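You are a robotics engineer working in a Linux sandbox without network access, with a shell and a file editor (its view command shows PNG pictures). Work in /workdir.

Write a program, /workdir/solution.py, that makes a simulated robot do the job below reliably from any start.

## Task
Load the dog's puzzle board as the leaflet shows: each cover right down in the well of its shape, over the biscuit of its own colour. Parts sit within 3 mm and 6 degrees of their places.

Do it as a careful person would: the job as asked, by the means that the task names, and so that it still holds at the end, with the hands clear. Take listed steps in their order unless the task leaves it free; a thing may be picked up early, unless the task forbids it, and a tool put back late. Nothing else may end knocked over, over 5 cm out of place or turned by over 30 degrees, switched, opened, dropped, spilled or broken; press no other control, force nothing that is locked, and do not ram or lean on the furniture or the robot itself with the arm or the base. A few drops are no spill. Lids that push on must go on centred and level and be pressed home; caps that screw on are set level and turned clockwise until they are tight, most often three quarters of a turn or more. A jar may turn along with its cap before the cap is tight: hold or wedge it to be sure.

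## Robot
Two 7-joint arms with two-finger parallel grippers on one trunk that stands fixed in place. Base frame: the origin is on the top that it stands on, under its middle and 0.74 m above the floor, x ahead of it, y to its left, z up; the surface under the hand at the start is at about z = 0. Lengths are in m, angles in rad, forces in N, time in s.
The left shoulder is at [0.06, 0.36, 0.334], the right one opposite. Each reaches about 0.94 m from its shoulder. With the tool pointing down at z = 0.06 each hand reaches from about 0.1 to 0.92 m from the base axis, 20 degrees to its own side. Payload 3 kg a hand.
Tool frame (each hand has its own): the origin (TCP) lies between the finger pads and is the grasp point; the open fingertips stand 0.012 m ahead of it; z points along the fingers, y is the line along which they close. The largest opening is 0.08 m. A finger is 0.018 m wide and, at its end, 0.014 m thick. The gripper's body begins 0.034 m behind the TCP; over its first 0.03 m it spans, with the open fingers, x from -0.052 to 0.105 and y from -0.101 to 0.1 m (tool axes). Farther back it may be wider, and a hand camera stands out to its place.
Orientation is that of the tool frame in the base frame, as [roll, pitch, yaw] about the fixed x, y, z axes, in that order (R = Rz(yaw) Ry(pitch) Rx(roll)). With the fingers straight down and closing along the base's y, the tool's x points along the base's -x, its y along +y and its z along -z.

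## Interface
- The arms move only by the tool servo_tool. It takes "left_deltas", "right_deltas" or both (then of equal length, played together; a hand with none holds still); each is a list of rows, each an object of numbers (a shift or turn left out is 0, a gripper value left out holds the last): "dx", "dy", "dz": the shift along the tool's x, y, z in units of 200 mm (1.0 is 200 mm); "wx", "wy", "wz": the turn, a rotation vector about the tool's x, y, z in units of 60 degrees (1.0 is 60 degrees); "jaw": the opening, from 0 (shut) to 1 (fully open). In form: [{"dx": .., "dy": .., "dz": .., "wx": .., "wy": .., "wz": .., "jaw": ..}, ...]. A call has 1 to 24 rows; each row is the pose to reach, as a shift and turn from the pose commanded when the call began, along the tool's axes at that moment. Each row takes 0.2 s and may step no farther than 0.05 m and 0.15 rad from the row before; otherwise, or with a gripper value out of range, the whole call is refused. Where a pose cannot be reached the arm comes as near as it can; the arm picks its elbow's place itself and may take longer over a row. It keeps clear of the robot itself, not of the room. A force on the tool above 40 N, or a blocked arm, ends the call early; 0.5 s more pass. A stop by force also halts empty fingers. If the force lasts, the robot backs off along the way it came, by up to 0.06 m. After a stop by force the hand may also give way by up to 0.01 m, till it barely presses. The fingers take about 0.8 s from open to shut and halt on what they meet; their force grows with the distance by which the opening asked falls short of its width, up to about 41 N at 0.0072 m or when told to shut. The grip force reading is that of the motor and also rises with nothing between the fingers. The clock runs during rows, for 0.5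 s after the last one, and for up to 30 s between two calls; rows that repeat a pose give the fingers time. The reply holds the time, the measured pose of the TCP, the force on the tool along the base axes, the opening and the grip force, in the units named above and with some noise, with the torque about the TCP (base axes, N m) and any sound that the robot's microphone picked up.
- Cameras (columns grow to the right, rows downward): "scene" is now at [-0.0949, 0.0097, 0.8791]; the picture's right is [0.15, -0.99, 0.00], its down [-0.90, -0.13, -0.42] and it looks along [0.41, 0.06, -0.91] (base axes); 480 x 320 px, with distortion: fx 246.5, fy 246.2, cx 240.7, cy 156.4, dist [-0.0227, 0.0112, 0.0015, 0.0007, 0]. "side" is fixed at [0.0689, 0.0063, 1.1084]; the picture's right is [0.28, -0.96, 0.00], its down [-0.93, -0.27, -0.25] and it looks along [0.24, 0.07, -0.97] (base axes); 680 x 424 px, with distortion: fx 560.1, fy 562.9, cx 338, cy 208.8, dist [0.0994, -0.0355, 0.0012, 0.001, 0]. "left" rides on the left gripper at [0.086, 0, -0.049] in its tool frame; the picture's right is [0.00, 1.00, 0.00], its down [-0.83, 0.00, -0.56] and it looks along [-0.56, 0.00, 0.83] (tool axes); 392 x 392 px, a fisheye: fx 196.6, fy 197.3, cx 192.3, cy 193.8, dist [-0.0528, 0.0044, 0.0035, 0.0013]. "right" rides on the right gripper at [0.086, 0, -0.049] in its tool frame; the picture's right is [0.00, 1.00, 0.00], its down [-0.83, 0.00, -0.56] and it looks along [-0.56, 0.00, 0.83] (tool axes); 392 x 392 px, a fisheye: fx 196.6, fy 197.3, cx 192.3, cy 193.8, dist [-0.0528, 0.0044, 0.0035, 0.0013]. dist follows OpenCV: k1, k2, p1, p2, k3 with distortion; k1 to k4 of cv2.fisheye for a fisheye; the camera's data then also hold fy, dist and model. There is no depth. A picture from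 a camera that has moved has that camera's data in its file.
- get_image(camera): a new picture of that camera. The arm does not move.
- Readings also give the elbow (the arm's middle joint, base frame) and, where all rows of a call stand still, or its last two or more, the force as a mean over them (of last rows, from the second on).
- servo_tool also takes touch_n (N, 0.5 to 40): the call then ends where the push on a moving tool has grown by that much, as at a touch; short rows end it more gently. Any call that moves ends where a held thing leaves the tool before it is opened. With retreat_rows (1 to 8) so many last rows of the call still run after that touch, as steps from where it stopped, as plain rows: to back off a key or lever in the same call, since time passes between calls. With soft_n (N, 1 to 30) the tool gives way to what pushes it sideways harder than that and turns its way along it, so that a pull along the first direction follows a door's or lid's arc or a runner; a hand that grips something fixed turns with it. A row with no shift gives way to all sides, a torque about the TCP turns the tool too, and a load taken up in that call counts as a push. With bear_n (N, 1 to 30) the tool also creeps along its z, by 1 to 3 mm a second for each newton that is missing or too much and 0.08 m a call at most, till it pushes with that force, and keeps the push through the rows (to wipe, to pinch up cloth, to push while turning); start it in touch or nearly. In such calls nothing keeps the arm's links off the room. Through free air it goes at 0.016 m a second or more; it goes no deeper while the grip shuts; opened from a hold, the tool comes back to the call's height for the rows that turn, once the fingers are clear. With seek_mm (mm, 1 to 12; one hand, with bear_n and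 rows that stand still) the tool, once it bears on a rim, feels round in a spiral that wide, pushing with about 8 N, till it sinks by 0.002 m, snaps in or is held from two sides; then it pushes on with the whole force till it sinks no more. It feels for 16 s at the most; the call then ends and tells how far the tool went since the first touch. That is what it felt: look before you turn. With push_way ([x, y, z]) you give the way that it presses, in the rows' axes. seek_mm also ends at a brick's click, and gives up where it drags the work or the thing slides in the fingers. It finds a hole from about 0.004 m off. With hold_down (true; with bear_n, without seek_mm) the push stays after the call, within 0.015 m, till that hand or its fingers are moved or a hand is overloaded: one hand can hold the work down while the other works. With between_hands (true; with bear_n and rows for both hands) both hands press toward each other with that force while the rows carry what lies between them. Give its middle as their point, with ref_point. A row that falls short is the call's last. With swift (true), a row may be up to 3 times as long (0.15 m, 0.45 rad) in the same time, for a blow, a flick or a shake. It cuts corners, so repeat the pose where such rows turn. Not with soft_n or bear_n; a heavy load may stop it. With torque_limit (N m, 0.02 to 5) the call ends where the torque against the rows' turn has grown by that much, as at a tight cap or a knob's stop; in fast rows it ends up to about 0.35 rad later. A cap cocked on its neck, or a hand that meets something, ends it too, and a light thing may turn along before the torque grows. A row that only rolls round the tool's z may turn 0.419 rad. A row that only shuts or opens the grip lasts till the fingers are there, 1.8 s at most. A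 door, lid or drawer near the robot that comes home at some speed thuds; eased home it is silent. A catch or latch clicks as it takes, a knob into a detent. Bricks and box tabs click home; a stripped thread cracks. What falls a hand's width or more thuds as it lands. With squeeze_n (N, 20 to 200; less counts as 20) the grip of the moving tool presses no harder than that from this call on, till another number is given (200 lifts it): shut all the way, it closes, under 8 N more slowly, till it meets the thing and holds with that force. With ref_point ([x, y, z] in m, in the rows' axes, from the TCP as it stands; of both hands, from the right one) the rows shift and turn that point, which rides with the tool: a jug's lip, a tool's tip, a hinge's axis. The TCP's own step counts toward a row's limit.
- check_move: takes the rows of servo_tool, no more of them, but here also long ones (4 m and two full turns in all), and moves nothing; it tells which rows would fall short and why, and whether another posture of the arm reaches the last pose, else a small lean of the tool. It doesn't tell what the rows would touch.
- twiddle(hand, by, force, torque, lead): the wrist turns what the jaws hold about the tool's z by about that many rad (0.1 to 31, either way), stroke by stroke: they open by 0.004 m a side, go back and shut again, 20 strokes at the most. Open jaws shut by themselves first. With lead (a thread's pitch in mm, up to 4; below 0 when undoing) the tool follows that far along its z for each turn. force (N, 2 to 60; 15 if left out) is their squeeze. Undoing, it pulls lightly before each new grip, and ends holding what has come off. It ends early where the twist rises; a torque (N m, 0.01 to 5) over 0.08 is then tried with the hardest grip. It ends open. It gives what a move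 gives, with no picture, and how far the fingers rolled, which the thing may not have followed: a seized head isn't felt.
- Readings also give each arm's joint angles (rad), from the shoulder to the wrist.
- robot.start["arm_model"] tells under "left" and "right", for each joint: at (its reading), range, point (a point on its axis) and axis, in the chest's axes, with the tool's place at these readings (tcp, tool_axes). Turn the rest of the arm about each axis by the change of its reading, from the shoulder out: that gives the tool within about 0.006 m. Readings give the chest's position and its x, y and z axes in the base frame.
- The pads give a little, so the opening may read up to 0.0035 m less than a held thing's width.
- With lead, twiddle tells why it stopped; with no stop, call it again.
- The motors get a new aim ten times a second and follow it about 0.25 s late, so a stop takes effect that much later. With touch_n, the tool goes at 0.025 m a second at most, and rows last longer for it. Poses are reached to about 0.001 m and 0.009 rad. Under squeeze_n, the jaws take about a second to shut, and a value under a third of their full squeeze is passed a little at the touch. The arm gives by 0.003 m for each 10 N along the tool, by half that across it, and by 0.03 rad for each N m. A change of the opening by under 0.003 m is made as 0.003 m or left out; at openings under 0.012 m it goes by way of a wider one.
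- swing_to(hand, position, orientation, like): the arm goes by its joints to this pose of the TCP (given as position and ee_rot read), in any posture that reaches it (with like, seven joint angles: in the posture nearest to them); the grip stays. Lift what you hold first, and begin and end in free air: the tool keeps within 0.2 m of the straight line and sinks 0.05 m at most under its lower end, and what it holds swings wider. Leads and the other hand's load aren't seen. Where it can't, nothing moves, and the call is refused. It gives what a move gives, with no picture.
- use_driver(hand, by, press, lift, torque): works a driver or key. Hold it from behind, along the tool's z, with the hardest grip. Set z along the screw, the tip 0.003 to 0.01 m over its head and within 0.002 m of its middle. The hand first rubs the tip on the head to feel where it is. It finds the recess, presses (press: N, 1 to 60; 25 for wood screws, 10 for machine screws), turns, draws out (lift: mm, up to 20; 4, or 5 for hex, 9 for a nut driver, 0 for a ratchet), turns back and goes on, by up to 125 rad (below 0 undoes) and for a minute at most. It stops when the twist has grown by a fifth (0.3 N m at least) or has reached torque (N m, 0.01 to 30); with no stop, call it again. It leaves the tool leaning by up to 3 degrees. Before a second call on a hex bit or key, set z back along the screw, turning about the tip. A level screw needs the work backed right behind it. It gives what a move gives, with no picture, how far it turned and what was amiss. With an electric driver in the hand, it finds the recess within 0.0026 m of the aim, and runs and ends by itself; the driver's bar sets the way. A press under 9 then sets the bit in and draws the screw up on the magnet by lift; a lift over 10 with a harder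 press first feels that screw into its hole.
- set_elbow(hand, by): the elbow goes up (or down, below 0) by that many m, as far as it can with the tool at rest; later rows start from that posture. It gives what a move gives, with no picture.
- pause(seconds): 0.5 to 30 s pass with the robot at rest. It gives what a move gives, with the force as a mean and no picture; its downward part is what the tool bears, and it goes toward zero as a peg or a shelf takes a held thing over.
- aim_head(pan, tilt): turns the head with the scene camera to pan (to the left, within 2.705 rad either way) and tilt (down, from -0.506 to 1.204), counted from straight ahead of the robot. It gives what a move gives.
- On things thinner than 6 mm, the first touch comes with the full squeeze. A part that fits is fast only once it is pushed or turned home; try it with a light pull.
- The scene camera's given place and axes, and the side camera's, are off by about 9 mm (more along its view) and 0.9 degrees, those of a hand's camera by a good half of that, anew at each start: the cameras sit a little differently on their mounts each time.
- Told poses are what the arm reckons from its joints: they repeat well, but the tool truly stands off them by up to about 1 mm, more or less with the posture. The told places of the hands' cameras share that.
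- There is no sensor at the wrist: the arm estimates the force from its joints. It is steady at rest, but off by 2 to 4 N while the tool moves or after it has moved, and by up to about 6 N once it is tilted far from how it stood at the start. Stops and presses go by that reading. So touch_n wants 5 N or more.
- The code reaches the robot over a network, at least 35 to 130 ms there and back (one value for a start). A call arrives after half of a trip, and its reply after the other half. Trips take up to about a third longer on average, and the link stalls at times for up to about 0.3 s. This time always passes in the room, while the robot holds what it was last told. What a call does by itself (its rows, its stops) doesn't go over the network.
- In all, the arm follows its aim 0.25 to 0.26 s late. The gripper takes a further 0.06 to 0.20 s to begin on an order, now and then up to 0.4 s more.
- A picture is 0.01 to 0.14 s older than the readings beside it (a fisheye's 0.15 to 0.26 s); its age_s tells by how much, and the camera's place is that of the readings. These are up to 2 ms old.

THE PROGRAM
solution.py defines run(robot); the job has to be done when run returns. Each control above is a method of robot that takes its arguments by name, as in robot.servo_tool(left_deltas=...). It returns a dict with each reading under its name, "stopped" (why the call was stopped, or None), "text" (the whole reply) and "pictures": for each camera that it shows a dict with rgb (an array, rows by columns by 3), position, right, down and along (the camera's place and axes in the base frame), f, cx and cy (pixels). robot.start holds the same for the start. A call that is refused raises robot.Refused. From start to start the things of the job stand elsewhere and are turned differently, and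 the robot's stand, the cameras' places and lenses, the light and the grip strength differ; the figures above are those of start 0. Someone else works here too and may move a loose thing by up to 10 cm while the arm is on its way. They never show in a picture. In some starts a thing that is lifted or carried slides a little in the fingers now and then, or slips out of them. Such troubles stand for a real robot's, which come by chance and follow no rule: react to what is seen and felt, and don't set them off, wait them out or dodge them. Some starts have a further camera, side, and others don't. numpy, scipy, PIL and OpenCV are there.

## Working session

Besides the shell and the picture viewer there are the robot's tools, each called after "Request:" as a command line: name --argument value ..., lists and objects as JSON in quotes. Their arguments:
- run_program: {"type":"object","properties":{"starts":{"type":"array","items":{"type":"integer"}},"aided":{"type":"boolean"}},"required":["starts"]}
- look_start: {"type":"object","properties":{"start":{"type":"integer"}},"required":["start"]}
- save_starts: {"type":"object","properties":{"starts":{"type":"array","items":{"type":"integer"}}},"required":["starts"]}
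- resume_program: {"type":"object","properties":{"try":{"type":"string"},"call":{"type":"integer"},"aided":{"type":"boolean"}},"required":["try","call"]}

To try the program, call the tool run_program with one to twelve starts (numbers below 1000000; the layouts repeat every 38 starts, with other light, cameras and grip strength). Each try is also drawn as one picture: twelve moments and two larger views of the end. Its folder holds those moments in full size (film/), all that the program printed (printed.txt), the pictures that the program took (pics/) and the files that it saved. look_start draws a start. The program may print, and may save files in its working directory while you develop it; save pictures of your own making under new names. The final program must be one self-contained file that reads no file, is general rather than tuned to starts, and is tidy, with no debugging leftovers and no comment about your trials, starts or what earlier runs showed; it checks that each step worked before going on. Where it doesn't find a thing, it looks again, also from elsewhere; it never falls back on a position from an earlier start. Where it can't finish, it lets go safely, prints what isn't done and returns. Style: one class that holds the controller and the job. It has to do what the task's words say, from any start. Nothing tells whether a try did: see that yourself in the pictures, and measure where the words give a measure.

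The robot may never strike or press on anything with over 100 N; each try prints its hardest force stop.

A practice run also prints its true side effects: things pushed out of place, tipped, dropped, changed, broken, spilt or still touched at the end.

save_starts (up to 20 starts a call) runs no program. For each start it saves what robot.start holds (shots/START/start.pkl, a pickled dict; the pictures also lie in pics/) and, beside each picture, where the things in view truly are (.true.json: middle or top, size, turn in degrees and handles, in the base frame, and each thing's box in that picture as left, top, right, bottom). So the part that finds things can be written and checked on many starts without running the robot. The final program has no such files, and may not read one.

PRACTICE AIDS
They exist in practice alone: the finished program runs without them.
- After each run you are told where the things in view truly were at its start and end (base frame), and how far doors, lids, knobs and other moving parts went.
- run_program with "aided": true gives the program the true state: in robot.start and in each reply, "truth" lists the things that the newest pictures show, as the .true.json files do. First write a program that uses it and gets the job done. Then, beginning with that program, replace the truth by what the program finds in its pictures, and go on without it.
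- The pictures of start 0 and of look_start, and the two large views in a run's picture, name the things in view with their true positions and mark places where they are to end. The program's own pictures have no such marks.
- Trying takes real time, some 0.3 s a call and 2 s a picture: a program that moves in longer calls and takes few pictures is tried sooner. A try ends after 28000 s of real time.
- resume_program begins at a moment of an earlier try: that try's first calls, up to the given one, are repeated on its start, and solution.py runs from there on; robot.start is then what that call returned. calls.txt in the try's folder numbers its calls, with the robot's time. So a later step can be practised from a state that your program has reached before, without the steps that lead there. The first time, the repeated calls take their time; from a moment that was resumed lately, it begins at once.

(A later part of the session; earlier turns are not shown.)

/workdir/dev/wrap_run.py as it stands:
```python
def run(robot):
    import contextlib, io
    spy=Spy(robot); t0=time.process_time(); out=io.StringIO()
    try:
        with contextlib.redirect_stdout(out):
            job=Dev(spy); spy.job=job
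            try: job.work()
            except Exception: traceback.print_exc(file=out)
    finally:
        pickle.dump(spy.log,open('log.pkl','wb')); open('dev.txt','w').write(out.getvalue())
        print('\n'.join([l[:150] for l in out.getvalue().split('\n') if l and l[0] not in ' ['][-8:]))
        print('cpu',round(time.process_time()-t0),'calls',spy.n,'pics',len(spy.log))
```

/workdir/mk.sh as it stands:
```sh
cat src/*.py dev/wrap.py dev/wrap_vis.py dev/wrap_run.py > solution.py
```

View /workdir/v/chk135.png

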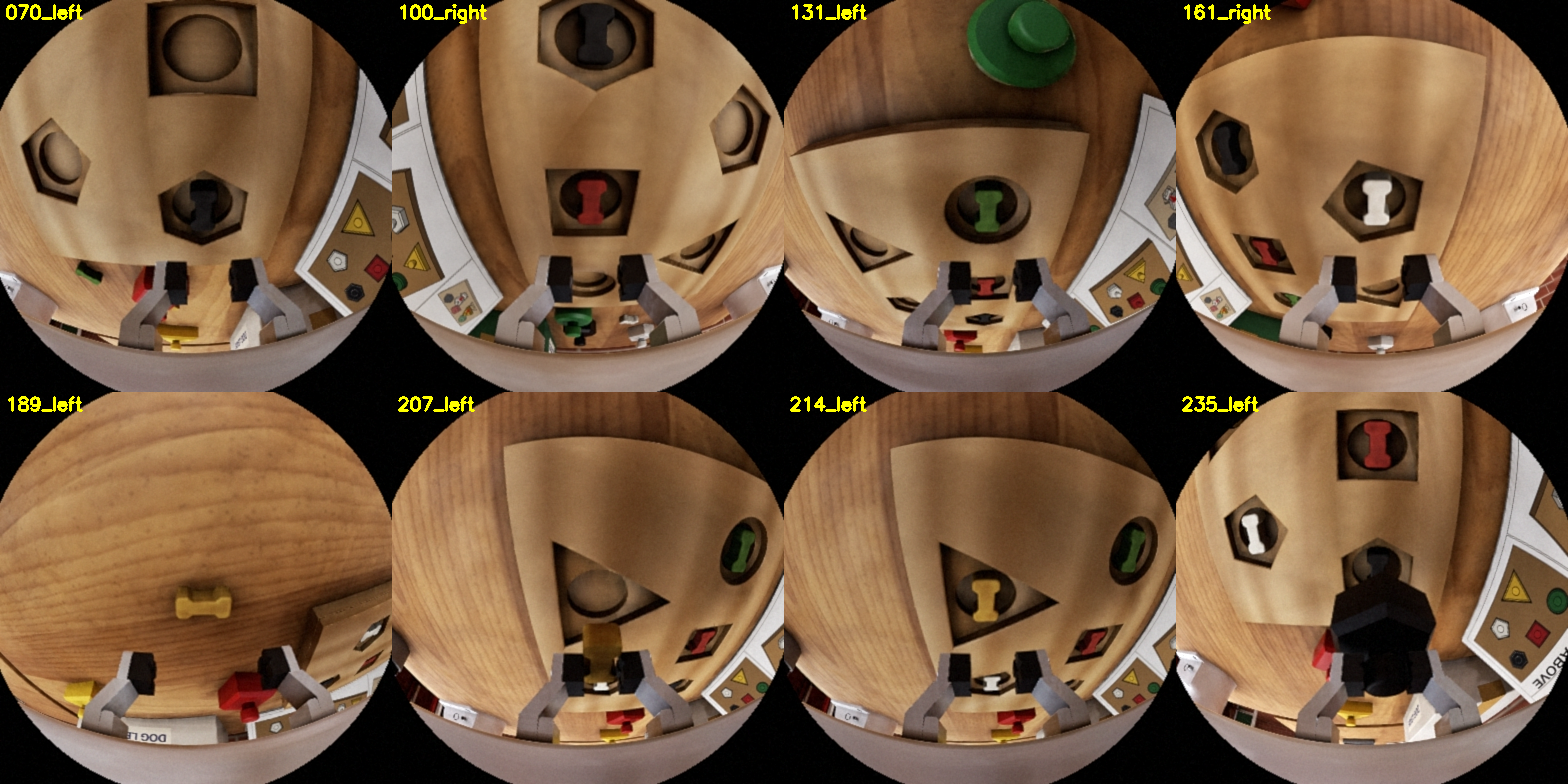

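Request:
run_program --starts '[138,139,140,141,142,143,144,146,147,149,150,151]'

```text
start 138: the program ran to its end; ended at 488 s after 380 calls; force stops 0; side effects: none; picture: runs/034_start138/film.png
truly, at the start (base frame, m): puzzle board middle [0.282, -0.081, 0.013], turned -180.0 degrees; bone biscuit middle [0.197, -0.367, 0.008], turned 151.0 degrees; round cover middle [0.362, 0.118, 0.028], turned 173.0 degrees; bone biscuit middle [0.157, 0.124, 0.008], turned 73.0 degrees; square cover middle [0.359, -0.286, 0.028], turned -37.0 degrees; bone biscuit middle [0.169, -0.44, 0.008], turned 121.0 degrees; six-sided cover middle [0.302, 0.281, 0.028], turned 15.0 degrees; bone biscuit middle [0.266, -0.315, 0.008], turned 135.0 degrees; three-sided cover middle [0.358, -0.491, 0.028], turned -161.0 degrees; bone biscuit middle [0.163, 0.22, 0.008], turned 113.0 degrees; five-sided cover middle [0.372, 0.416, 0.028], turned -148.0 degrees; leaflet middle [0.604, -0.074, 0.133], turned -91.0 degrees; dog toys carton middle [0.565, 0.4, 0.045], turned -93.0 degrees; dog leads carton middle [0.57, -0.49, 0.045], turned -88.0 degrees
truly, at the end (base frame, m): puzzle board middle [0.282, -0.08, 0.013], turned -180.0 degrees; bone biscuit middle [0.384, -0.13, 0.016], turned 180.0 degrees; round cover middle [0.384, -0.129, 0.044], turned 109.0 degrees; bone biscuit middle [0.282, -0.13, 0.016], turned -180.0 degrees; square cover middle [0.282, -0.13, 0.044], turned 0.0 degrees; bone biscuit middle [0.179, -0.131, 0.016], turned -180.0 degrees; six-sided cover middle [0.181, -0.13, 0.044], turned 0.0 degrees; bone biscuit middle [0.342, -0.018, 0.016], turned -180.0 degrees; three-sided cover middle [0.353, -0.011, 0.044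], turned -60.0 degrees; bone biscuit middle [0.222, -0.028, 0.016], turned -179.0 degrees; five-sided cover middle [0.219, -0.029, 0.044], turned 108.0 degrees
Trouble: the black biscuit slipped out of the fingers
Trouble: the white biscuit slipped out of the fingers
The board is loaded.

start 139: the program ran to its end; ended at 462 s after 371 calls; force stops 0; side effects: none; picture: runs/034_start139/film.png
truly, at the start (base frame, m): puzzle board middle [0.385, -0.05, 0.013], turned -90.0 degrees; bone biscuit middle [0.22, -0.32, 0.008], turned -67.0 degrees; round cover middle [0.369, 0.202, 0.028], turned -165.0 degrees; bone biscuit middle [0.164, 0.048, 0.008], turned 20.0 degrees; square cover middle [0.352, -0.337, 0.028], turned -65.0 degrees; bone biscuit middle [0.27, -0.514, 0.008], turned -36.0 degrees; six-sided cover middle [0.225, 0.335, 0.028], turned 69.0 degrees; bone biscuit middle [0.343, -0.261, 0.008], turned 34.0 degrees; three-sided cover middle [0.443, -0.445, 0.028], turned 178.0 degrees; bone biscuit middle [0.216, 0.239, 0.008], turned -41.0 degrees; five-sided cover middle [0.449, 0.318, 0.028], turned -105.0 degrees; leaflet middle [0.652, -0.086, 0.133], turned -92.0 degrees; dog toys carton middle [0.615, 0.4, 0.045], turned -93.0 degrees; dog leads carton middle [0.62, -0.49, 0.045], turned -88.0 degrees
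truly, at the end (base frame, m): puzzle board middle [0.385, -0.05, 0.013], turned -90.0 degrees; bone biscuit middle [0.436, 0.053, 0.016], turned -90.0 degrees; round cover middle [0.435, 0.053, 0.044], turned 159.0 degrees; bone biscuit middle [0.435, -0.049, 0.016], turned 90.0 degrees; square cover middle [0.436, -0.05, 0.044], turned 180.0 degrees; bone biscuit middle [0.435, -0.151, 0.016], turned 90.0 degrees; six-sided cover middle [0.436, -0.151, 0.044], turned 31.0 degrees; bone biscuit middle [0.323, 0.011, 0.016], turned -90.0 degrees; three-sided cover middle [0.335, 0.01, 0.044], turned -90.0 degrees; bone biscuit middle [0.333, -0.11, 0.016], turned -90.0 degrees; five-sided cover middle [0.33, -0.112, 0.044], turned 126.0 degrees
The board is loaded.

start 140: the program ran to its end; ended at 429 s after 357 calls; force stops 0; side effects: none; picture: runs/034_start140/film.png
truly, at the start (base frame, m): puzzle board middle [0.462, -0.036, 0.013], turned -92.0 degrees; bone biscuit middle [0.259, -0.291, 0.008], turned -77.0 degrees; round cover middle [0.281, 0.156, 0.028], turned 120.0 degrees; bone biscuit middle [0.292, 0.276, 0.008], turned 127.0 degrees; square cover middle [0.411, -0.27, 0.028], turned -108.0 degrees; bone biscuit middle [0.481, -0.294, 0.008], turned 107.0 degrees; six-sided cover middle [0.395, 0.33, 0.028], turned 3.0 degrees; bone biscuit middle [0.286, -0.11, 0.008], turned 126.0 degrees; three-sided cover middle [0.485, -0.387, 0.028], turned 27.0 degrees; bone biscuit middle [0.184, 0.309, 0.008], turned -6.0 degrees; five-sided cover middle [0.392, 0.442, 0.028], turned 1.0 degrees; leaflet middle [0.703, -0.037, 0.133], turned -94.0 degrees; dog leads carton middle [0.67, -0.44, 0.045], turned -88.0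 degrees; dog toys carton middle [0.665, 0.45, 0.045], turned -93.0 degrees
truly, at the end (base frame, m): puzzle board middle [0.462, -0.036, 0.013], turned -92.0 degrees; bone biscuit middle [0.516, 0.064, 0.016], turned 87.0 degrees; round cover middle [0.516, 0.065, 0.044], turned 87.0 degrees; bone biscuit middle [0.512, -0.038, 0.016], turned 88.0 degrees; square cover middle [0.512, -0.037, 0.044], turned -92.0 degrees; bone biscuit middle [0.509, -0.14, 0.016], turned 87.0 degrees; six-sided cover middle [0.508, -0.139, 0.044], turned -32.0 degrees; bone biscuit middle [0.402, 0.026, 0.016], turned 88.0 degrees; three-sided cover middle [0.397, 0.038, 0.044], turned 28.0 degrees; bone biscuit middle [0.408, -0.094, 0.016], turned -92.0 degrees; five-sided cover middle [0.411, -0.095, 0.044], turned -92.0 degrees
The board is loaded.

start 141: the program ran to its end; ended at 474 s after 404 calls; force stops 0; side effects: none; picture: runs/034_start141/film.png
truly, at the start (base frame, m): puzzle board middle [0.385, -0.005, 0.013], turned -88.0 degrees; bone biscuit middle [0.2, -0.231, 0.008], turned -79.0 degrees; round cover middle [0.42, 0.202, 0.028], turned -88.0 degrees; bone biscuit middle [0.176, 0.088, 0.008], turned 68.0 degrees; square cover middle [0.355, -0.271, 0.028], turned -52.0 degrees; bone biscuit middle [0.166, -0.314, 0.008], turned -51.0 degrees; six-sided cover middle [0.402, 0.299, 0.028], turned -93.0 degrees; bone biscuit middle [0.234, -0.117, 0.008], turned 157.0 degrees; three-sided cover middle [0.39, -0.445, 0.028], turned 144.0 degrees; bone biscuit middle [0.249, 0.223, 0.008], turned -27.0 degrees; five-sided cover middle [0.407, 0.463, 0.028], turned 64.0 degrees; leaflet middle [0.619, 0.007, 0.133],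 turned -90.0 degrees; dog toys carton middle [0.615, 0.45, 0.045], turned -93.0 degrees; dog leads carton middle [0.62, -0.44, 0.045], turned -88.0 degrees
truly, at the end (base frame, m): puzzle board middle [0.384, -0.005, 0.013], turned -88.0 degrees; bone biscuit middle [0.431, 0.099, 0.016], turned -89.0 degrees; round cover middle [0.431, 0.098, 0.044], turned -178.0 degrees; bone biscuit middle [0.434, -0.004, 0.016], turned 93.0 degrees; square cover middle [0.434, -0.005, 0.044], turned 2.0 degrees; bone biscuit middle [0.438, -0.104, 0.016], turned -88.0 degrees; six-sided cover middle [0.438, -0.106, 0.044], turned -148.0 degrees; bone biscuit middle [0.321, 0.054, 0.016], turned -88.0 degrees; three-sided cover middle [0.314, 0.041, 0.044], turned 151.0 degrees; bone biscuit middle [0.334, -0.067, 0.016], turned -88.0 degrees; five-sided cover middle [0.337, -0.068, 0.044], turned -88.0 degrees
Trouble: the white biscuit slipped out of the fingers
Trouble: the board is not where it was
The board is loaded.

start 142: the program ran to its end; ended at 430 s after 374 calls; force stops 1, the hardest at 40 N; side effects: none; picture: runs/034_start142/film.png
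truly, at the start (base frame, m): puzzle board middle [0.373, -0.106, 0.013], turned -85.0 degrees; bone biscuit middle [0.416, -0.422, 0.008], turned -140.0 degrees; round cover middle [0.449, 0.126, 0.028], turned -98.0 degrees; bone biscuit middle [0.311, 0.165, 0.008], turned -164.0 degrees; square cover middle [0.377, -0.346, 0.028], turned -63.0 degrees; bone biscuit middle [0.318, -0.566, 0.008], turned -125.0 degrees; six-sided cover middle [0.367, 0.237, 0.028], turned -96.0 degrees; bone biscuit middle [0.274, -0.369, 0.008], turned 138.0 degrees; three-sided cover middle [0.4, -0.509, 0.028], turned 100.0 degrees; bone biscuit middle [0.131, 0.141, 0.008], turned 125.0 degrees; five-sided cover middle [0.244, 0.304, 0.028], turned -139.0 degrees; leaflet middle [0.621, -0.095, 0.133], turned -90.0 degrees; dog toys carton middle [0.565, 0.35, 0.045], turned -93.0 degrees; dog leads carton middle [0.57, -0.54, 0.045], turned -88.0 degrees
truly, at the end (base frame, m): puzzle board middle [0.373, -0.105, 0.013], turned -85.0 degrees; bone biscuit middle [0.413, 0.0, 0.016], turned -85.0 degrees; round cover middle [0.413, 0.0, 0.044], turned -178.0 degrees; bone biscuit middle [0.422, -0.102, 0.016], turned -85.0 degrees; square cover middle [0.423, -0.102, 0.044], turned -175.0 degrees; bone biscuit middle [0.431, -0.204, 0.016], turned -85.0 degrees; six-sided cover middle [0.432, -0.203, 0.044], turned -145.0 degrees; bone biscuit middle [0.306, -0.051, 0.016], turned 95.0 degrees; three-sided cover middle [0.3, -0.063, 0.044], turned 155.0 degrees; bone biscuit middle [0.326, -0.171, 0.016], turned -85.0 degrees; five-sided cover middle [0.328, -0.17, 0.044], turned -85.0 degrees
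The board is loaded.

start 143: the program ran to its end; ended at 444 s after 348 calls; force stops 0; side effects: none; picture: runs/034_start143/film.png
truly, at the start (base frame, m): puzzle board middle [0.446, 0.061, 0.013], turned -93.0 degrees; bone biscuit middle [0.244, -0.142, 0.008], turned -70.0 degrees; round cover middle [0.441, 0.29, 0.028], turned -73.0 degrees; bone biscuit middle [0.327, 0.276, 0.008], turned -82.0 degrees; square cover middle [0.515, -0.161, 0.028], turned 178.0 degrees; bone biscuit middle [0.195, -0.253, 0.008], turned 78.0 degrees; six-sided cover middle [0.443, 0.397, 0.028], turned 87.0 degrees; bone biscuit middle [0.334, -0.201, 0.008], turned 33.0 degrees; three-sided cover middle [0.441, -0.279, 0.028], turned -143.0 degrees; bone biscuit middle [0.367, 0.279, 0.008], turned -92.0 degrees; five-sided cover middle [0.457, 0.521, 0.028], turned -57.0 degrees; leaflet middle [0.689, 0.077, 0.133], turned -94.0 degrees; dog toys carton middle [0.665, 0.5, 0.045], turned -93.0 degrees; dog leads carton middle [0.67, -0.39, 0.045], turned -88.0 degrees
truly, at the end (base frame, m): puzzle board middle [0.446, 0.061, 0.013], turned -93.0 degrees; bone biscuit middle [0.501, 0.161, 0.016], turned -92.0 degrees; round cover middle [0.5, 0.161, 0.044], turned -170.0 degrees; bone biscuit middle [0.496, 0.059, 0.016], turned -93.0 degrees; square cover middle [0.495, 0.059, 0.044], turned 87.0 degrees; bone biscuit middle [0.492, -0.042, 0.016], turned 87.0 degrees; six-sided cover middle [0.491, -0.044, 0.044], turned -32.0 degrees; bone biscuit middle [0.387, 0.124, 0.016], turned -93.0 degrees; three-sided cover middle [0.38, 0.113, 0.044], turned 147.0 degrees; bone biscuit middle [0.39, 0.003, 0.016], turned 87.0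 degrees; five-sided cover middle [0.392, -0.001, 0.044], turned -165.0 degrees
Trouble: it found no way there; nothing moved
The board is loaded.

start 144: the program ran to its end; ended at 387 s after 327 calls; force stops 0; side effects: none; picture: runs/034_start144/film.png
truly, at the start (base frame, m): puzzle board middle [0.304, 0.042, 0.013], turned -161.0 degrees; bone biscuit middle [0.288, -0.254, 0.008], turned 50.0 degrees; round cover middle [0.33, 0.268, 0.028], turned -67.0 degrees; bone biscuit middle [0.176, 0.289, 0.008], turned -136.0 degrees; square cover middle [0.271, -0.165, 0.028], turned 160.0 degrees; bone biscuit middle [0.376, -0.217, 0.008], turned -167.0 degrees; six-sided cover middle [0.397, 0.409, 0.028], turned -99.0 degrees; bone biscuit middle [0.075, -0.164, 0.008], turned 40.0 degrees; three-sided cover middle [0.359, -0.375, 0.028], turned -145.0 degrees; bone biscuit middle [0.251, 0.252, 0.008], turned -37.0 degrees; five-sided cover middle [0.297, 0.538, 0.028], turned 57.0 degrees; leaflet middle [0.607, 0.101, 0.133], turned -91.0 degrees; dog toys carton middle [0.565, 0.5, 0.045], turned -93.0 degrees
truly, at the end (base frame, m): puzzle board middle [0.304, 0.042, 0.013], turned -161.0 degrees; bone biscuit middle [0.416, 0.029, 0.016], turned -161.0 degrees; round cover middle [0.417, 0.029, 0.044], turned -103.0 degrees; bone biscuit middle [0.32, -0.005, 0.016], turned -162.0 degrees; square cover middle [0.321, -0.006, 0.044], turned -161.0 degrees; bone biscuit middle [0.224, -0.038, 0.016], turned -161.0 degrees; six-sided cover middle [0.223, -0.038, 0.044], turned 79.0 degrees; bone biscuit middle [0.34, 0.12, 0.016], turned 19.0 degrees; three-sided cover middle [0.349, 0.129, 0.044], turned -41.0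 degrees; bone biscuit middle [0.229, 0.071, 0.016], turned 19.0 degrees; five-sided cover middle [0.233, 0.071, 0.044], turned -88.0 degrees
The board is loaded.

start 146: the program ran to its end; ended at 476 s after 381 calls; force stops 0; side effects: none; picture: runs/034_start146/film.png
truly, at the start (base frame, m): puzzle board middle [0.402, 0.011, 0.013], turned -90.0 degrees; bone biscuit middle [0.122, -0.252, 0.008], turned -72.0 degrees; round cover middle [0.461, 0.22, 0.028], turned -88.0 degrees; bone biscuit middle [0.329, 0.293, 0.008], turned -146.0 degrees; square cover middle [0.357, -0.231, 0.028], turned 5.0 degrees; bone biscuit middle [0.197, -0.316, 0.008], turned 127.0 degrees; six-sided cover middle [0.423, 0.333, 0.028], turned -20.0 degrees; bone biscuit middle [0.16, -0.066, 0.008], turned 127.0 degrees; three-sided cover middle [0.387, -0.406, 0.028], turned 140.0 degrees; bone biscuit middle [0.257, 0.275, 0.008], turned -76.0 degrees; five-sided cover middle [0.391, 0.43, 0.028], turned -51.0 degrees; dog toys carton middle [0.615, 0.45, 0.045], turned -93.0 degrees; leaflet middle [0.631, 0.049, 0.133], turned -92.0 degrees; dog leads carton middle [0.62, -0.44, 0.045], turned -88.0 degrees
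truly, at the end (base frame, m): puzzle board middle [0.401, 0.011, 0.013], turned -90.0 degrees; bone biscuit middle [0.451, 0.113, 0.016], turned -90.0 degrees; round cover middle [0.451, 0.112, 0.044], turned 174.0 degrees; bone biscuit middle [0.451, 0.011, 0.016], turned -90.0 degrees; square cover middle [0.451, 0.009, 0.044], turned -90.0 degrees; bone biscuit middle [0.451, -0.091, 0.016], turned 90.0 degrees; six-sided cover middle [0.451, -0.092, 0.044], turned -30.0 degrees; bone biscuit middle [0.34, 0.071, 0.016], turned 90.0 degrees; three-sided cover middle [0.332, 0.059, 0.044], turned 150.0 degrees; bone biscuit middle [0.349, -0.048, 0.016], turned 90.0 degrees; five-sided cover middle [0.35, -0.053, 0.044], turned -162.0 degrees
The board is loaded.

start 147: the program ran to its end; ended at 422 s after 343 calls; force stops 0; side effects: none; picture: runs/034_start147/film.png
truly, at the start (base frame, m): puzzle board middle [0.343, 0.004, 0.013], turned -92.0 degrees; bone biscuit middle [0.286, -0.338, 0.008], turned -155.0 degrees; round cover middle [0.506, 0.195, 0.028], turned -1.0 degrees; bone biscuit middle [0.314, 0.215, 0.008], turned 142.0 degrees; square cover middle [0.358, -0.291, 0.028], turned 160.0 degrees; bone biscuit middle [0.168, -0.301, 0.008], turned 91.0 degrees; six-sided cover middle [0.422, 0.264, 0.028], turned 5.0 degrees; bone biscuit middle [0.284, -0.213, 0.008], turned -116.0 degrees; three-sided cover middle [0.418, -0.411, 0.028], turned -87.0 degrees; bone biscuit middle [0.229, 0.251, 0.008], turned -168.0 degrees; five-sided cover middle [0.282, 0.475, 0.028], turned 167.0 degrees; dog toys carton middle [0.615, 0.45, 0.045], turned -93.0 degrees; leaflet middle [0.668, -0.02, 0.133], turned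 -90.0 degrees; dog leads carton middle [0.62, -0.44, 0.045], turned -88.0 degrees
truly, at the end (base frame, m): puzzle board middle [0.343, 0.004, 0.013], turned -92.0 degrees; bone biscuit middle [0.397, 0.105, 0.016], turned 88.0 degrees; round cover middle [0.396, 0.104, 0.044], turned -94.0 degrees; bone biscuit middle [0.393, 0.003, 0.016], turned 88.0 degrees; square cover middle [0.393, 0.002, 0.044], turned 178.0 degrees; bone biscuit middle [0.388, -0.098, 0.016], turned -93.0 degrees; six-sided cover middle [0.388, -0.099, 0.044], turned -33.0 degrees; bone biscuit middle [0.283, 0.067, 0.016], turned -93.0 degrees; three-sided cover middle [0.295, 0.066, 0.044], turned -92.0 degrees; bone biscuit middle [0.288, -0.054, 0.016], turned 87.0 degrees; five-sided cover middle [0.286, -0.052, 0.044], turned 53.0 degrees
The board is loaded.

start 149: the program ran to its end; ended at 410 s after 334 calls; force stops 0; side effects: none; picture: runs/034_start149/film.png
truly, at the start (base frame, m): puzzle board middle [0.362, 0.005, 0.013], turned -89.0 degrees; bone biscuit middle [0.181, -0.284, 0.008], turned -28.0 degrees; round cover middle [0.409, 0.23, 0.028], turned -1.0 degrees; bone biscuit middle [0.284, 0.229, 0.008], turned -123.0 degrees; square cover middle [0.346, -0.218, 0.028], turned 5.0 degrees; bone biscuit middle [0.262, -0.246, 0.008], turned 154.0 degrees; six-sided cover middle [0.408, 0.331, 0.028], turned 47.0 degrees; bone biscuit middle [0.191, -0.085, 0.008], turned 142.0 degrees; three-sided cover middle [0.428, -0.357, 0.028], turned -79.0 degrees; bone biscuit middle [0.276, 0.387, 0.008], turned -54.0 degrees; five-sided cover middle [0.424, 0.445, 0.028], turned 151.0 degrees; dog toys carton middle [0.615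, 0.45, 0.045], turned -93.0 degrees; leaflet middle [0.636, -0.02, 0.133], turned -84.0 degrees; dog leads carton middle [0.62, -0.44, 0.045], turned -88.0 degrees
truly, at the end (base frame, m): puzzle board middle [0.362, 0.005, 0.013], turned -89.0 degrees; bone biscuit middle [0.411, 0.107, 0.016], turned -90.0 degrees; round cover middle [0.411, 0.108, 0.044], turned -34.0 degrees; bone biscuit middle [0.412, 0.006, 0.016], turned -89.0 degrees; square cover middle [0.412, 0.005, 0.044], turned -90.0 degrees; bone biscuit middle [0.413, -0.097, 0.016], turned -90.0 degrees; six-sided cover middle [0.413, -0.098, 0.044], turned -90.0 degrees; bone biscuit middle [0.298, 0.064, 0.016], turned -90.0 degrees; three-sided cover middle [0.312, 0.065, 0.044], turned -90.0 degrees; bone biscuit middle [0.31, -0.057, 0.016], turned -90.0 degrees; five-sided cover middle [0.307, -0.054, 0.044], turned 54.0 degrees
The board is loaded.

start 150: the program ran to its end; ended at 412 s after 344 calls; force stops 0; side effects: none; picture: runs/034_start150/film.png
truly, at the start (base frame, m): puzzle board middle [0.385, -0.05, 0.013], turned -90.0 degrees; bone biscuit middle [0.284, -0.299, 0.008], turned -40.0 degrees; round cover middle [0.442, 0.176, 0.028], turned 60.0 degrees; bone biscuit middle [0.213, 0.057, 0.008], turned -79.0 degrees; square cover middle [0.428, -0.272, 0.028], turned 38.0 degrees; bone biscuit middle [0.184, -0.286, 0.008], turned -43.0 degrees; six-sided cover middle [0.423, 0.284, 0.028], turned 103.0 degrees; bone biscuit middle [0.346, -0.267, 0.008], turned -31.0 degrees; three-sided cover middle [0.39, -0.392, 0.028], turned 153.0 degrees; bone biscuit middle [0.331, 0.24, 0.008], turned 21.0 degrees; five-sided cover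 middle [0.408, 0.415, 0.028], turned -54.0 degrees; leaflet middle [0.643, -0.009, 0.133], turned -91.0 degrees; dog toys carton middle [0.615, 0.4, 0.045], turned -93.0 degrees; dog leads carton middle [0.62, -0.49, 0.045], turned -88.0 degrees
truly, at the end (base frame, m): puzzle board middle [0.384, -0.05, 0.013], turned -90.0 degrees; bone biscuit middle [0.434, 0.051, 0.016], turned 91.0 degrees; round cover middle [0.434, 0.053, 0.044], turned -32.0 degrees; bone biscuit middle [0.434, -0.05, 0.016], turned -89.0 degrees; square cover middle [0.435, -0.05, 0.044], turned 90.0 degrees; bone biscuit middle [0.435, -0.151, 0.016], turned -90.0 degrees; six-sided cover middle [0.435, -0.153, 0.044], turned 30.0 degrees; bone biscuit middle [0.322, 0.009, 0.016], turned 91.0 degrees; three-sided cover middle [0.316, -0.001, 0.044], turned 150.0 degrees; bone biscuit middle [0.332, -0.11, 0.016], turned 91.0 degrees; five-sided cover middle [0.334, -0.114, 0.044], turned -162.0 degrees
The board is loaded.

start 151: the program ran to its end; ended at 373 s after 330 calls; force stops 0; side effects: none; picture: runs/034_start151/film.png
truly, at the start (base frame, m): puzzle board middle [0.427, -0.045, 0.013], turned -89.0 degrees; bone biscuit middle [0.405, -0.301, 0.008], turned 62.0 degrees; round cover middle [0.511, 0.17, 0.028], turned -81.0 degrees; bone biscuit middle [0.226, 0.046, 0.008], turned -141.0 degrees; square cover middle [0.473, -0.27, 0.028], turned -2.0 degrees; bone biscuit middle [0.393, -0.438, 0.008], turned -118.0 degrees; six-sided cover middle [0.473, 0.253, 0.028], turned -82.0 degrees; bone biscuit middle [0.184, -0.168, 0.008], turned -136.0 degrees; three-sided cover middle [0.48, -0.407, 0.028], turned 14.0 degrees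; bone biscuit middle [0.364, 0.274, 0.008], turned 122.0 degrees; five-sided cover middle [0.317, 0.403, 0.028], turned -28.0 degrees; leaflet middle [0.677, -0.015, 0.133], turned -87.0 degrees; dog toys carton middle [0.665, 0.4, 0.045], turned -93.0 degrees; dog leads carton middle [0.67, -0.49, 0.045], turned -88.0 degrees
truly, at the end (base frame, m): puzzle board middle [0.427, -0.045, 0.013], turned -89.0 degrees; bone biscuit middle [0.475, 0.058, 0.016], turned 91.0 degrees; round cover middle [0.475, 0.059, 0.044], turned -165.0 degrees; bone biscuit middle [0.478, -0.045, 0.016], turned -88.0 degrees; square cover middle [0.477, -0.044, 0.044], turned -89.0 degrees; bone biscuit middle [0.479, -0.146, 0.016], turned -87.0 degrees; six-sided cover middle [0.48, -0.146, 0.044], turned -149.0 degrees; bone biscuit middle [0.364, 0.014, 0.016], turned -88.0 degrees; three-sided cover middle [0.358, 0.024, 0.044], turned 30.0 degrees; bone biscuit middle [0.377, -0.107, 0.016], turned 91.0 degrees; five-sided cover middle [0.381, -0.106, 0.044], turned -89.0 degrees
Trouble: the white cover slipped out of the fingers
The board is loaded.
```

```bash
cd /workdir && python dev/judge.py <<'E'
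138 board 0.282 -0.08 0.013 -180; b 0.384 -0.13 0.016 180; round 0.384 -0.129 0.044 109; b 0.282 -0.13 0.016 -180; square 0.282 -0.13 0.044 0; b 0.179 -0.131 0.016 -180; six 0.181 -0.13 0.044 0; b 0.342 -0.018 0.016 -180; three 0.353 -0.011 0.044 -60; b 0.222 -0.028 0.016 -179; five 0.219 -0.029 0.044 108
139 board 0.385 -0.05 0.013 -90; b 0.436 0.053 0.016 -90; round 0.435 0.053 0.044 159; b 0.435 -0.049 0.016 90; square 0.436 -0.05 0.044 180; b 0.435 -0.151 0.016 90; six 0.436 -0.151 0.044 31; b 0.323 0.011 0.016 -90; three 0.335 0.01 0.044 -90; b 0.333 -0.11 0.016 -90; five 0.33 -0.112 0.044 126
140 board 0.462 -0.036 0.013 -92; b 0.516 0.064 0.016 87; round 0.516 0.065 0.044 87; b 0.512 -0.038 0.016 88; square 0.512 -0.037 0.044 -92; b 0.509 -0.14 0.016 87; six 0.508 -0.139 0.044 -32; b 0.402 0.026 0.016 88; three 0.397 0.038 0.044 28; b 0.408 -0.094 0.016 -92; five 0.411 -0.095 0.044 -92
141 board 0.384 -0.005 0.013 -88; b 0.431 0.099 0.016 -89; round 0.431 0.098 0.044 -178; b 0.434 -0.004 0.016 93; square 0.434 -0.005 0.044 2; b 0.438 -0.104 0.016 -88; six 0.438 -0.106 0.044 -148; b 0.321 0.054 0.016 -88; three 0.314 0.041 0.044 151; b 0.334 -0.067 0.016 -88; five 0.337 -0.068 0.044 -88
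142 board 0.373 -0.105 0.013 -85; b 0.413 0.0 0.016 -85; round 0.413 0.0 0.044 -178; b 0.422 -0.102 0.016 -85; square 0.423 -0.102 0.044 -175; b 0.431 -0.204 0.016 -85; six 0.432 -0.203 0.044 -145; b 0.306 -0.051 0.016 95; three 0.3 -0.063 0.044 155; b 0.326 -0.171 0.016 -85; five 0.328 -0.17 0.044 -85
143 board 0.446 0.061 0.013 -93; b 0.501 0.161 0.016 -92; round 0.5 0.161 0.044 -170; b 0.496 0.059 0.016 -93; square 0.495 0.059 0.044 87; b 0.492 -0.042 0.016 87; six 0.491 -0.044 0.044 -32; b 0.387 0.124 0.016 -93; three 0.38 0.113 0.044 147; b 0.39 0.003 0.016 87; five 0.392 -0.001 0.044 -165
144 board 0.304 0.042 0.013 -161; b 0.416 0.029 0.016 -161; round 0.417 0.029 0.044 -103; b 0.32 -0.005 0.016 -162; square 0.321 -0.006 0.044 -161; b 0.224 -0.038 0.016 -161; six 0.223 -0.038 0.044 79; b 0.34 0.12 0.016 19; three 0.349 0.129 0.044 -41; b 0.229 0.071 0.016 19; five 0.233 0.071 0.044 -88
146 board 0.401 0.011 0.013 -90; b 0.451 0.113 0.016 -90; round 0.451 0.112 0.044 174; b 0.451 0.011 0.016 -90; square 0.451 0.009 0.044 -90; b 0.451 -0.091 0.016 90; six 0.451 -0.092 0.044 -30; b 0.34 0.071 0.016 90; three 0.332 0.059 0.044 150; b 0.349 -0.048 0.016 90; five 0.35 -0.053 0.044 -162
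147 board 0.343 0.004 0.013 -92; b 0.397 0.105 0.016 88; round 0.396 0.104 0.044 -94; b 0.393 0.003 0.016 88; square 0.393 0.002 0.044 178; b 0.388 -0.098 0.016 -93; six 0.388 -0.099 0.044 -33; b 0.283 0.067 0.016 -93; three 0.295 0.066 0.044 -92; b 0.288 -0.054 0.016 87; five 0.286 -0.052 0.044 53
149 board 0.362 0.005 0.013 -89; b 0.411 0.107 0.016 -90; round 0.411 0.108 0.044 -34; b 0.412 0.006 0.016 -89; square 0.412 0.005 0.044 -90; b 0.413 -0.097 0.016 -90; six 0.413 -0.098 0.044 -90; b 0.298 0.064 0.016 -90; three 0.312 0.065 0.044 -90; b 0.31 -0.057 0.016 -90; five 0.307 -0.054 0.044 54
150 board 0.384 -0.05 0.013 -90; b 0.434 0.051 0.016 91; round 0.434 0.053 0.044 -32; b 0.434 -0.05 0.016 -89; square 0.435 -0.05 0.044 90; b 0.435 -0.151 0.016 -90; six 0.435 -0.153 0.044 30; b 0.322 0.009 0.016 91; three 0.316 -0.001 0.044 150; b 0.332 -0.11 0.016 91; five 0.334 -0.114 0.044 -162
151 board 0.427 -0.045 0.013 -89; b 0.475 0.058 0.016 91; round 0.475 0.059 0.044 -165; b 0.478 -0.045 0.016 -88; square 0.477 -0.044 0.044 -89; b 0.479 -0.146 0.016 -87; six 0.48 -0.146 0.044 -149; b 0.364 0.014 0.016 -88; three 0.358 0.024 0.044 30; b 0.377 -0.107 0.016 91; five 0.381 -0.106 0.044 -89
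E
echo; cut -d' ' -f4- runs/034_start142/calls.txt | sort | uniq -c | cut -c1-200; cat runs/034_start142/printed.txt; cat runs/034_start142/pics/007_scene.json | cut -c1-400; ls runs/034_start142/pics | grep png | tr '\n' ' '; cat dev/wrap.py
```

```text
138 10 parts; worst xy 1.4 mm (six b), turn 1 deg, z 0 mm
139 10 parts; worst xy 1.4 mm (round b), turn 1 deg, z 0 mm
140 10 parts; worst xy 1.1 mm (three c), turn 1 deg, z 0 mm
141 10 parts; worst xy 1.7 mm (square c), turn 1 deg, z 0 mm
142 10 parts; worst xy 1.9 mm (five c), turn 0 deg, z 0 mm
143 10 parts; worst xy 2.0 mm (six b), turn 1 deg, z 0 mm
144 10 parts; worst xy 1.5 mm (five b), turn 1 deg, z 0 mm
146 10 parts; worst xy 2.0 mm (square c), turn 0 deg, z 0 mm
147 10 parts; worst xy 2.2 mm (six b), turn 1 deg, z 0 mm
149 10 parts; worst xy 2.0 mm (six c), turn 1 deg, z 0 mm
150 10 parts; worst xy 1.4 mm (six c), turn 1 deg, z 0 mm
151 10 parts; worst xy 1.8 mm (five c), turn 2 deg, z 0 mm

     11 check_move
     48 get_image
     48 pause
    100 servo_tool
    167 swing_to
The board is loaded.
{"position": [-0.0949, -0.0054, 0.8787], "right": [-0.0827, -0.9966, 0.0], "down": [-0.9073, 0.0753, -0.4136], "along": [0.4122, -0.0342, -0.9104], "f": 194.8, "cx": 240.7, "cy": 156.4, "fy": 194.5, "dist": [-0.0227, 0.0112, 0.0015, 0.0007, 0], "model": "radial", "age_s": 0.024}
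000_left.png 000_right.png 000_scene.png 000_side.png 007_scene.png 010_left.png 014_left.png 018_left.png 025_right.png 030_right.png 033_right.png 038_right.png 045_left.png 049_left.png 056_right.png 063_left.png 067_left.png 070_left.png 076_right.png 081_right.png 099_right.png 106_right.png 111_right.png 125_right.png 131_right.png 137_right.png 163_right.png 167_right.png 178_right.png 185_right.png 190_right.png 205_right.png 212_right.png 220_left.png 260_left.png 267_left.png 275_right.png 292_right.png 298_right.png 307_left.png 322_left.png 328_left.png 332_left.png 343_left.png 349_left.png 357_right.png 375_right.png 381_right.png 386_right.png 405_right.png 411_right.png 416_scene.png 

# ======================= DEV WRAPPER =======================
import pickle, time, traceback
COV={'round cover':'green','square cover':'red','six-sided cover':'black','three-sided cover':'yellow','five-sided cover':'white'}
class Spy:
    def __init__(s,robot):
        s._r=robot; s.start=robot.start; s.Refused=robot.Refused; s.log=[]; s.last=robot.start; s.job=None; s.n=0
    def __getattr__(s,name):
        f=getattr(s._r,name)
        def call(**kw):
            s.n+=1
            try: o=f(**kw)
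            except s.Refused as e:
                print(f'   [{s.n}] REFUSED',name,e,{k:np.round(v,2).tolist() for k,v in kw.items() if k in('position','like')}); raise
            if name=='get_image':
                import inspect as I
                j=s.job; h=j.held
                s.log.append(dict(n=s.n,cam=kw['camera'],tag=[x.function for x in I.stack(0)[1:5]],state={k:v for k,v in s.last.items() if k not in('pictures','truth','arm_model')},truth=o.get('truth'),
                    pic={k:v for k,v in o['pictures'][kw['camera']].items() if k!='rgb'},held=h and (h.part.name,h.pose.copy()),focus=getattr(j,'focus',None),board=j.board,room=list(j.room),parts={p.name:p.pose for p in j.parts},mounts={k:v.copy() for k,v in j.mounts.items()}))
            elif name!='check_move':
                s.last=o
                if o.get('stopped') and 'changed by as much' not in o['stopped']: print(f'   [{s.n}] STOP',name,o['stopped'])
                if name=='swing_to':
                    e=abs(np.array(o[kw['hand']+'_joint angles'])-kw['like']).max()
                    if e>.35: print(f'   [{s.n}] posture off',np.round(kw['like'],2),o[kw['hand']+'_joint angles'])
                if 'seek_mm' in kw: print(f'   [{s.n}] SEEK',o['stopped'],o['text'][-200:].replace('\n',' ') if not o['stopped'] else '')
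                if 'heard' in o['text'] or 'sound' in o['text']: print(f'   [{s.n}] SOUND',[l for l in o['text'].split('\n') if 'heard' in l or 'sound' in l])
            elif 'fall short' in o['text']: print(f'   [{s.n}]',o['text'][:160])
            return o
        return call
def true_poses(things,old):
    """name -> (pose, tilt)"""
    T={}; bones=[t for t in things if t['name']=='bone biscuit']
    for i,t in enumerate(things):
        n=t['name']; c=np.array(t['centre'],float); a=np.radians(t['yaw'])
        if n=='bone biscuit':
            if len(bones)==5: col=['green','red','black','yellow','white'][[id(b) for b in bones].index(id(t))]
            else:
                order=['green','red','black','yellow','white']
                lo=max([order.index(COV[u['name']])+1 for u in things[:i] if u['name'] in COV]+[0]+[order.index(k.split()[0])+1 for k in T if k.endswith('biscuit')]); hi=min([order.index(COV[u['name']]) for u in things[i:] if u['name'] in COV]+[4])
                cand=order[lo:hi+1] or order
                col=min(cand,key=lambda k:np.linalg.norm(old[k+' biscuit'][:2,3]-c[:2]) if old.get(k+' biscuit') is not None else .15)
            name=col+' biscuit'
        elif n in COV:
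            c[:2]-={'yellow':0.0125,'white':0.0032}.get(COV[n],0)*np.array([-np.sin(a),np.cos(a)]); name=COV[n]+' cover'
        else: name=n
        T[name]=flat(c[0],c[1],a,t['foot_top_z'][0]); T[name+'/tilt']=t['tilt']; T[name+'/centre']=np.array(t['centre'])
    return T
LAST={}
def spied(f):
    def g(*a,**k): LAST[f.__name__]=o=f(*a,**k); LAST.setdefault('all',[]).append(o); return o
    return g
def share(P): return next((round(float(f.share),2) for f in LAST['all'] if np.allclose(f.pose,P,atol=1e-6)),None)
fit_from_all=spied(fit_from_all); fit_thing=spied(fit_thing); fit_board=spied(fit_board)
class Dev(PuzzleLoader):
    known={}
    def true(s,o):
        T=true_poses(o.get('truth') or [],s.known)
        for k,v in T.items():
            if '/' in k: continue
            if k in s.known and not(s.held and s.held.part.name==k) and k not in s.handled and (d:=np.linalg.norm((s.known[k]-v)[:2,3]))>.004:
                print(f'   [{s.robot.n}] TRUTH moved {k} {1000*d:.0f} mm from',s.known[k][:3,3].round(3),'to',v[:3,3].round(3),'turn',round(np.degrees(wrap(heading(v)-heading(s.known[k])))),'tilt',T[k+'/tilt'])
            if not(s.held and s.held.part.name==k): s.handled.discard(k)
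            s.known[k]=v
        return T
    handled=set()
    def take(s,plan):
        g=plan.grip.pose; s.focus=plan.part.name
        print(f"[{s.robot.n}] t={s.state['t']:.0f} {plan.part.name} {plan.hand} final={plan.final} cost {plan.cost:.1f} lean {np.degrees(np.arcsin(g[2,0])):.0f} w{plan.grip.width*1000:.0f} sh{1000*np.hypot(*g[:2,3]):.0f}")
        try: return super().take(plan)
        finally:
            if s.held or plan.part.pose is None: s.handled.add(plan.part.name)
    def descend(s,hand,pose,force):
        left=super().descend(hand,pose,force)
        if s.held or left>.002: print(f'   [{s.robot.n}] down: left {1000*left:.1f}',s.state[hand+'_contact_force'],'opening',s.opening(hand))
        return left
```

View /workdir/runs/034_start142/film.png

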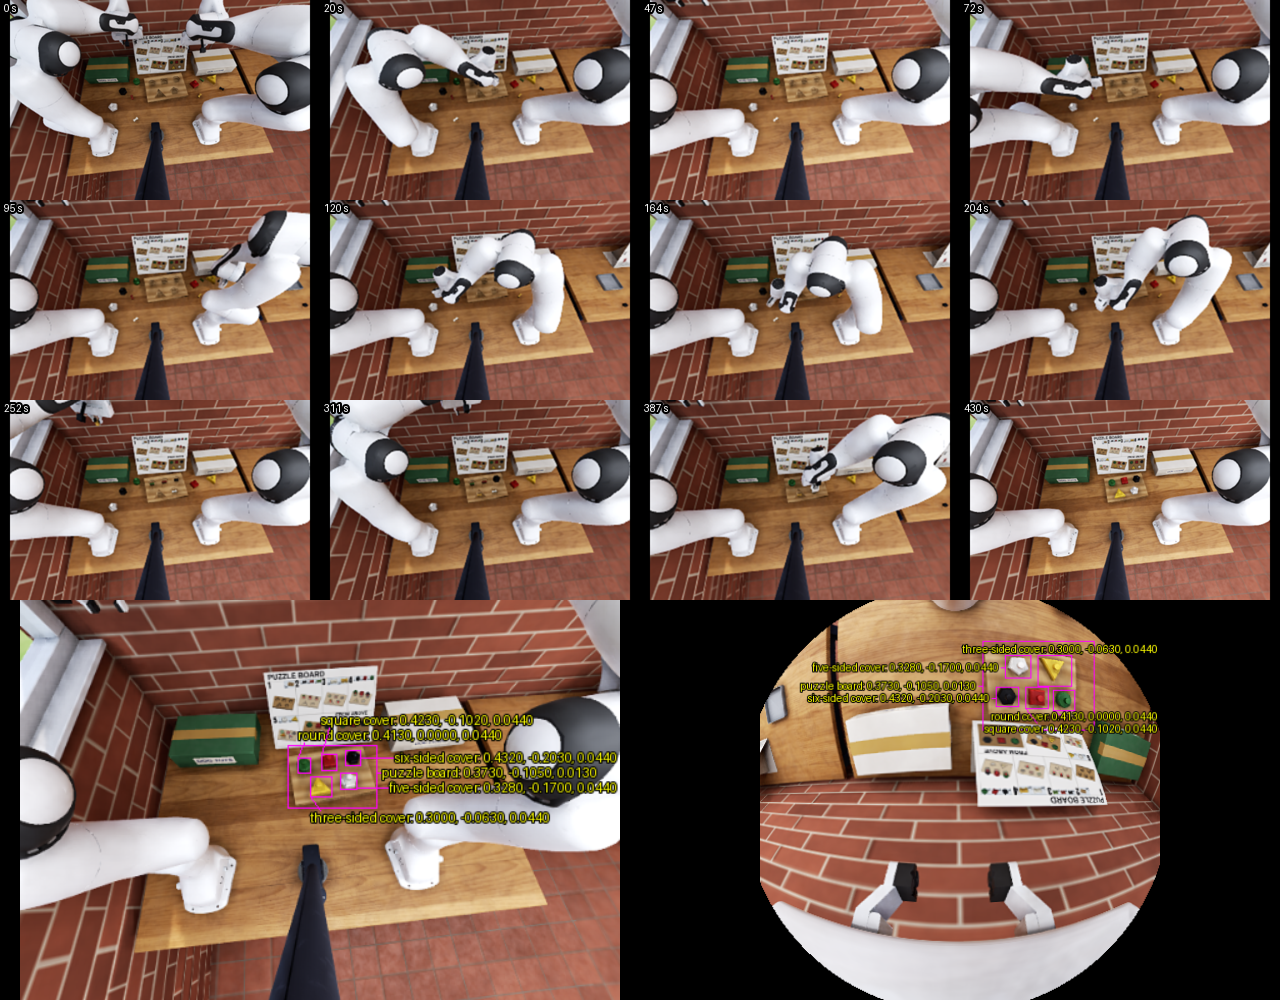

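```bash
cd /workdir && sh mk.sh && cat dev/wrap_vis.py | head -40
```

```text
    def note(s):
        T=s.true(dict(truth=s.robot.log[-1]['truth'])); return T
    def err(s,p,A,T):
        return np.r_[1000*(A-T)[:3,3],0 if p.sides==ROUND else np.degrees(wrap(heading(A)-heading(T),2*np.pi/p.sides))].round(1)
    def look(s,camera):
        LAST['all']=[]; v=super().look(camera); s.T=s.note(); return v
    def survey(s,a):
        super().survey(a); K=s.known
        print('   survey: missing',[p.name for p in s.parts if p.pose is None],*[(1000*(a-K[n]@flat(0,d,0))[:2,3]).round(1) for a,n,d in zip([s.board]+s.room,('puzzle board','leaflet','dog toys carton','dog leads carton'),(0,-.0885,0,0)) if n in K])
    def search(s,part):
        n=len(s.robot.log); s.focus=part.name
        try: super().search(part)
        finally: print(f'   [{s.robot.n}] SEARCH',part.name,len(s.robot.log)-n,'pics',part.pose is not None and part.pose[:3,3].round(3),s.known.get(part.name,np.eye(4))[:3,3].round(3))
    def inspect(s,hand,part):
        v=super().inspect(hand,part); T=s.T; n=part.name
        o=f'   [{s.robot.n}] p{len(s.robot.log)-1} inspect'
        if part.pose is None: print(o,'NOT SEEN',n in T and (T[n][:3,3].round(3),T[n+'/tilt'])); return v
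        if n in T and max(T[n+'/tilt'],np.degrees(tilt(part.pose)))>4:
            c=(part.corners.max(0)+part.corners.min(0))/2; print(o,'ODD est tilt',round(np.degrees(tilt(part.pose))),'true',T[n+'/tilt'],T[n+'/centre'],'centre err',(1000*(apply(part.pose,c[None])[0]-T[n+'/centre'])).round(1),'share',share(part.pose),'upright',max([round(float(f.share),2) for f in LAST['all'] if tilt(f.pose)<.01 and np.linalg.norm((f.pose-part.pose)[:2,3])<.03],default=None)); return v
        if part.pose[2,3]>.004: o+=f' SEAT est {s.err(part,part.pose,s.board@part.seat)} ok={s.in_place(part)}'+(f" true {s.err(part,T[n],s.known['puzzle board']@part.seat)}" if n in T else '')
        print(o,'share',share(part.pose),*(('err',s.err(part,part.pose,T[n]),'tilt',T[n+'/tilt']) if n in T else ()))
        return v
    def sight(s,hand,k):
        old,b=s.held.pose,s.board; super().sight(hand,k); T=s.T; p=s.held.part; n=p.name
        def six(A): d=A@np.linalg.inv(old); return np.r_[1000*(A-old)[:3,3],np.degrees(Rotation.from_matrix(d[:3,:3]).as_rotvec())[1:]].round(1)
        print(f'   [{s.robot.n}] p{len(s.robot.log)-1} sight',six(s.held.pose),share(s.tool(hand)@s.held.pose),'board',(1000*((s.board-b)@p.seat)[:2,3]).round(1),round(LAST['fit_board'].share,2),
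              *(('true',six(np.linalg.inv(s.tool(hand))@nearest_turn(p,T[n],s.tool(hand)@old))[[0,1,2,4]],T[n+'/tilt']) if n in T else ()))
    def study(s,part):
        n=part.name; s.focus=n; old=part.pose
        try: super().study(part)
        finally:
            T=s.T; c=(part.corners.max(0)+part.corners.min(0))/2
            print(f'   [{s.robot.n}] p{len(s.robot.log)-1} STUDY',n,'was',round(np.degrees(tilt(old))),'est tilt',round(np.degrees(tilt(part.pose))),*(('true',T[n+'/tilt'],T[n+'/centre'],'err',(1000*(apply(part.pose,c[None])[0]-T[n+'/centre'])).round(1)) if n in T else ()),'best',round(max([f.share for f in LAST['all']],default=0),2))
```

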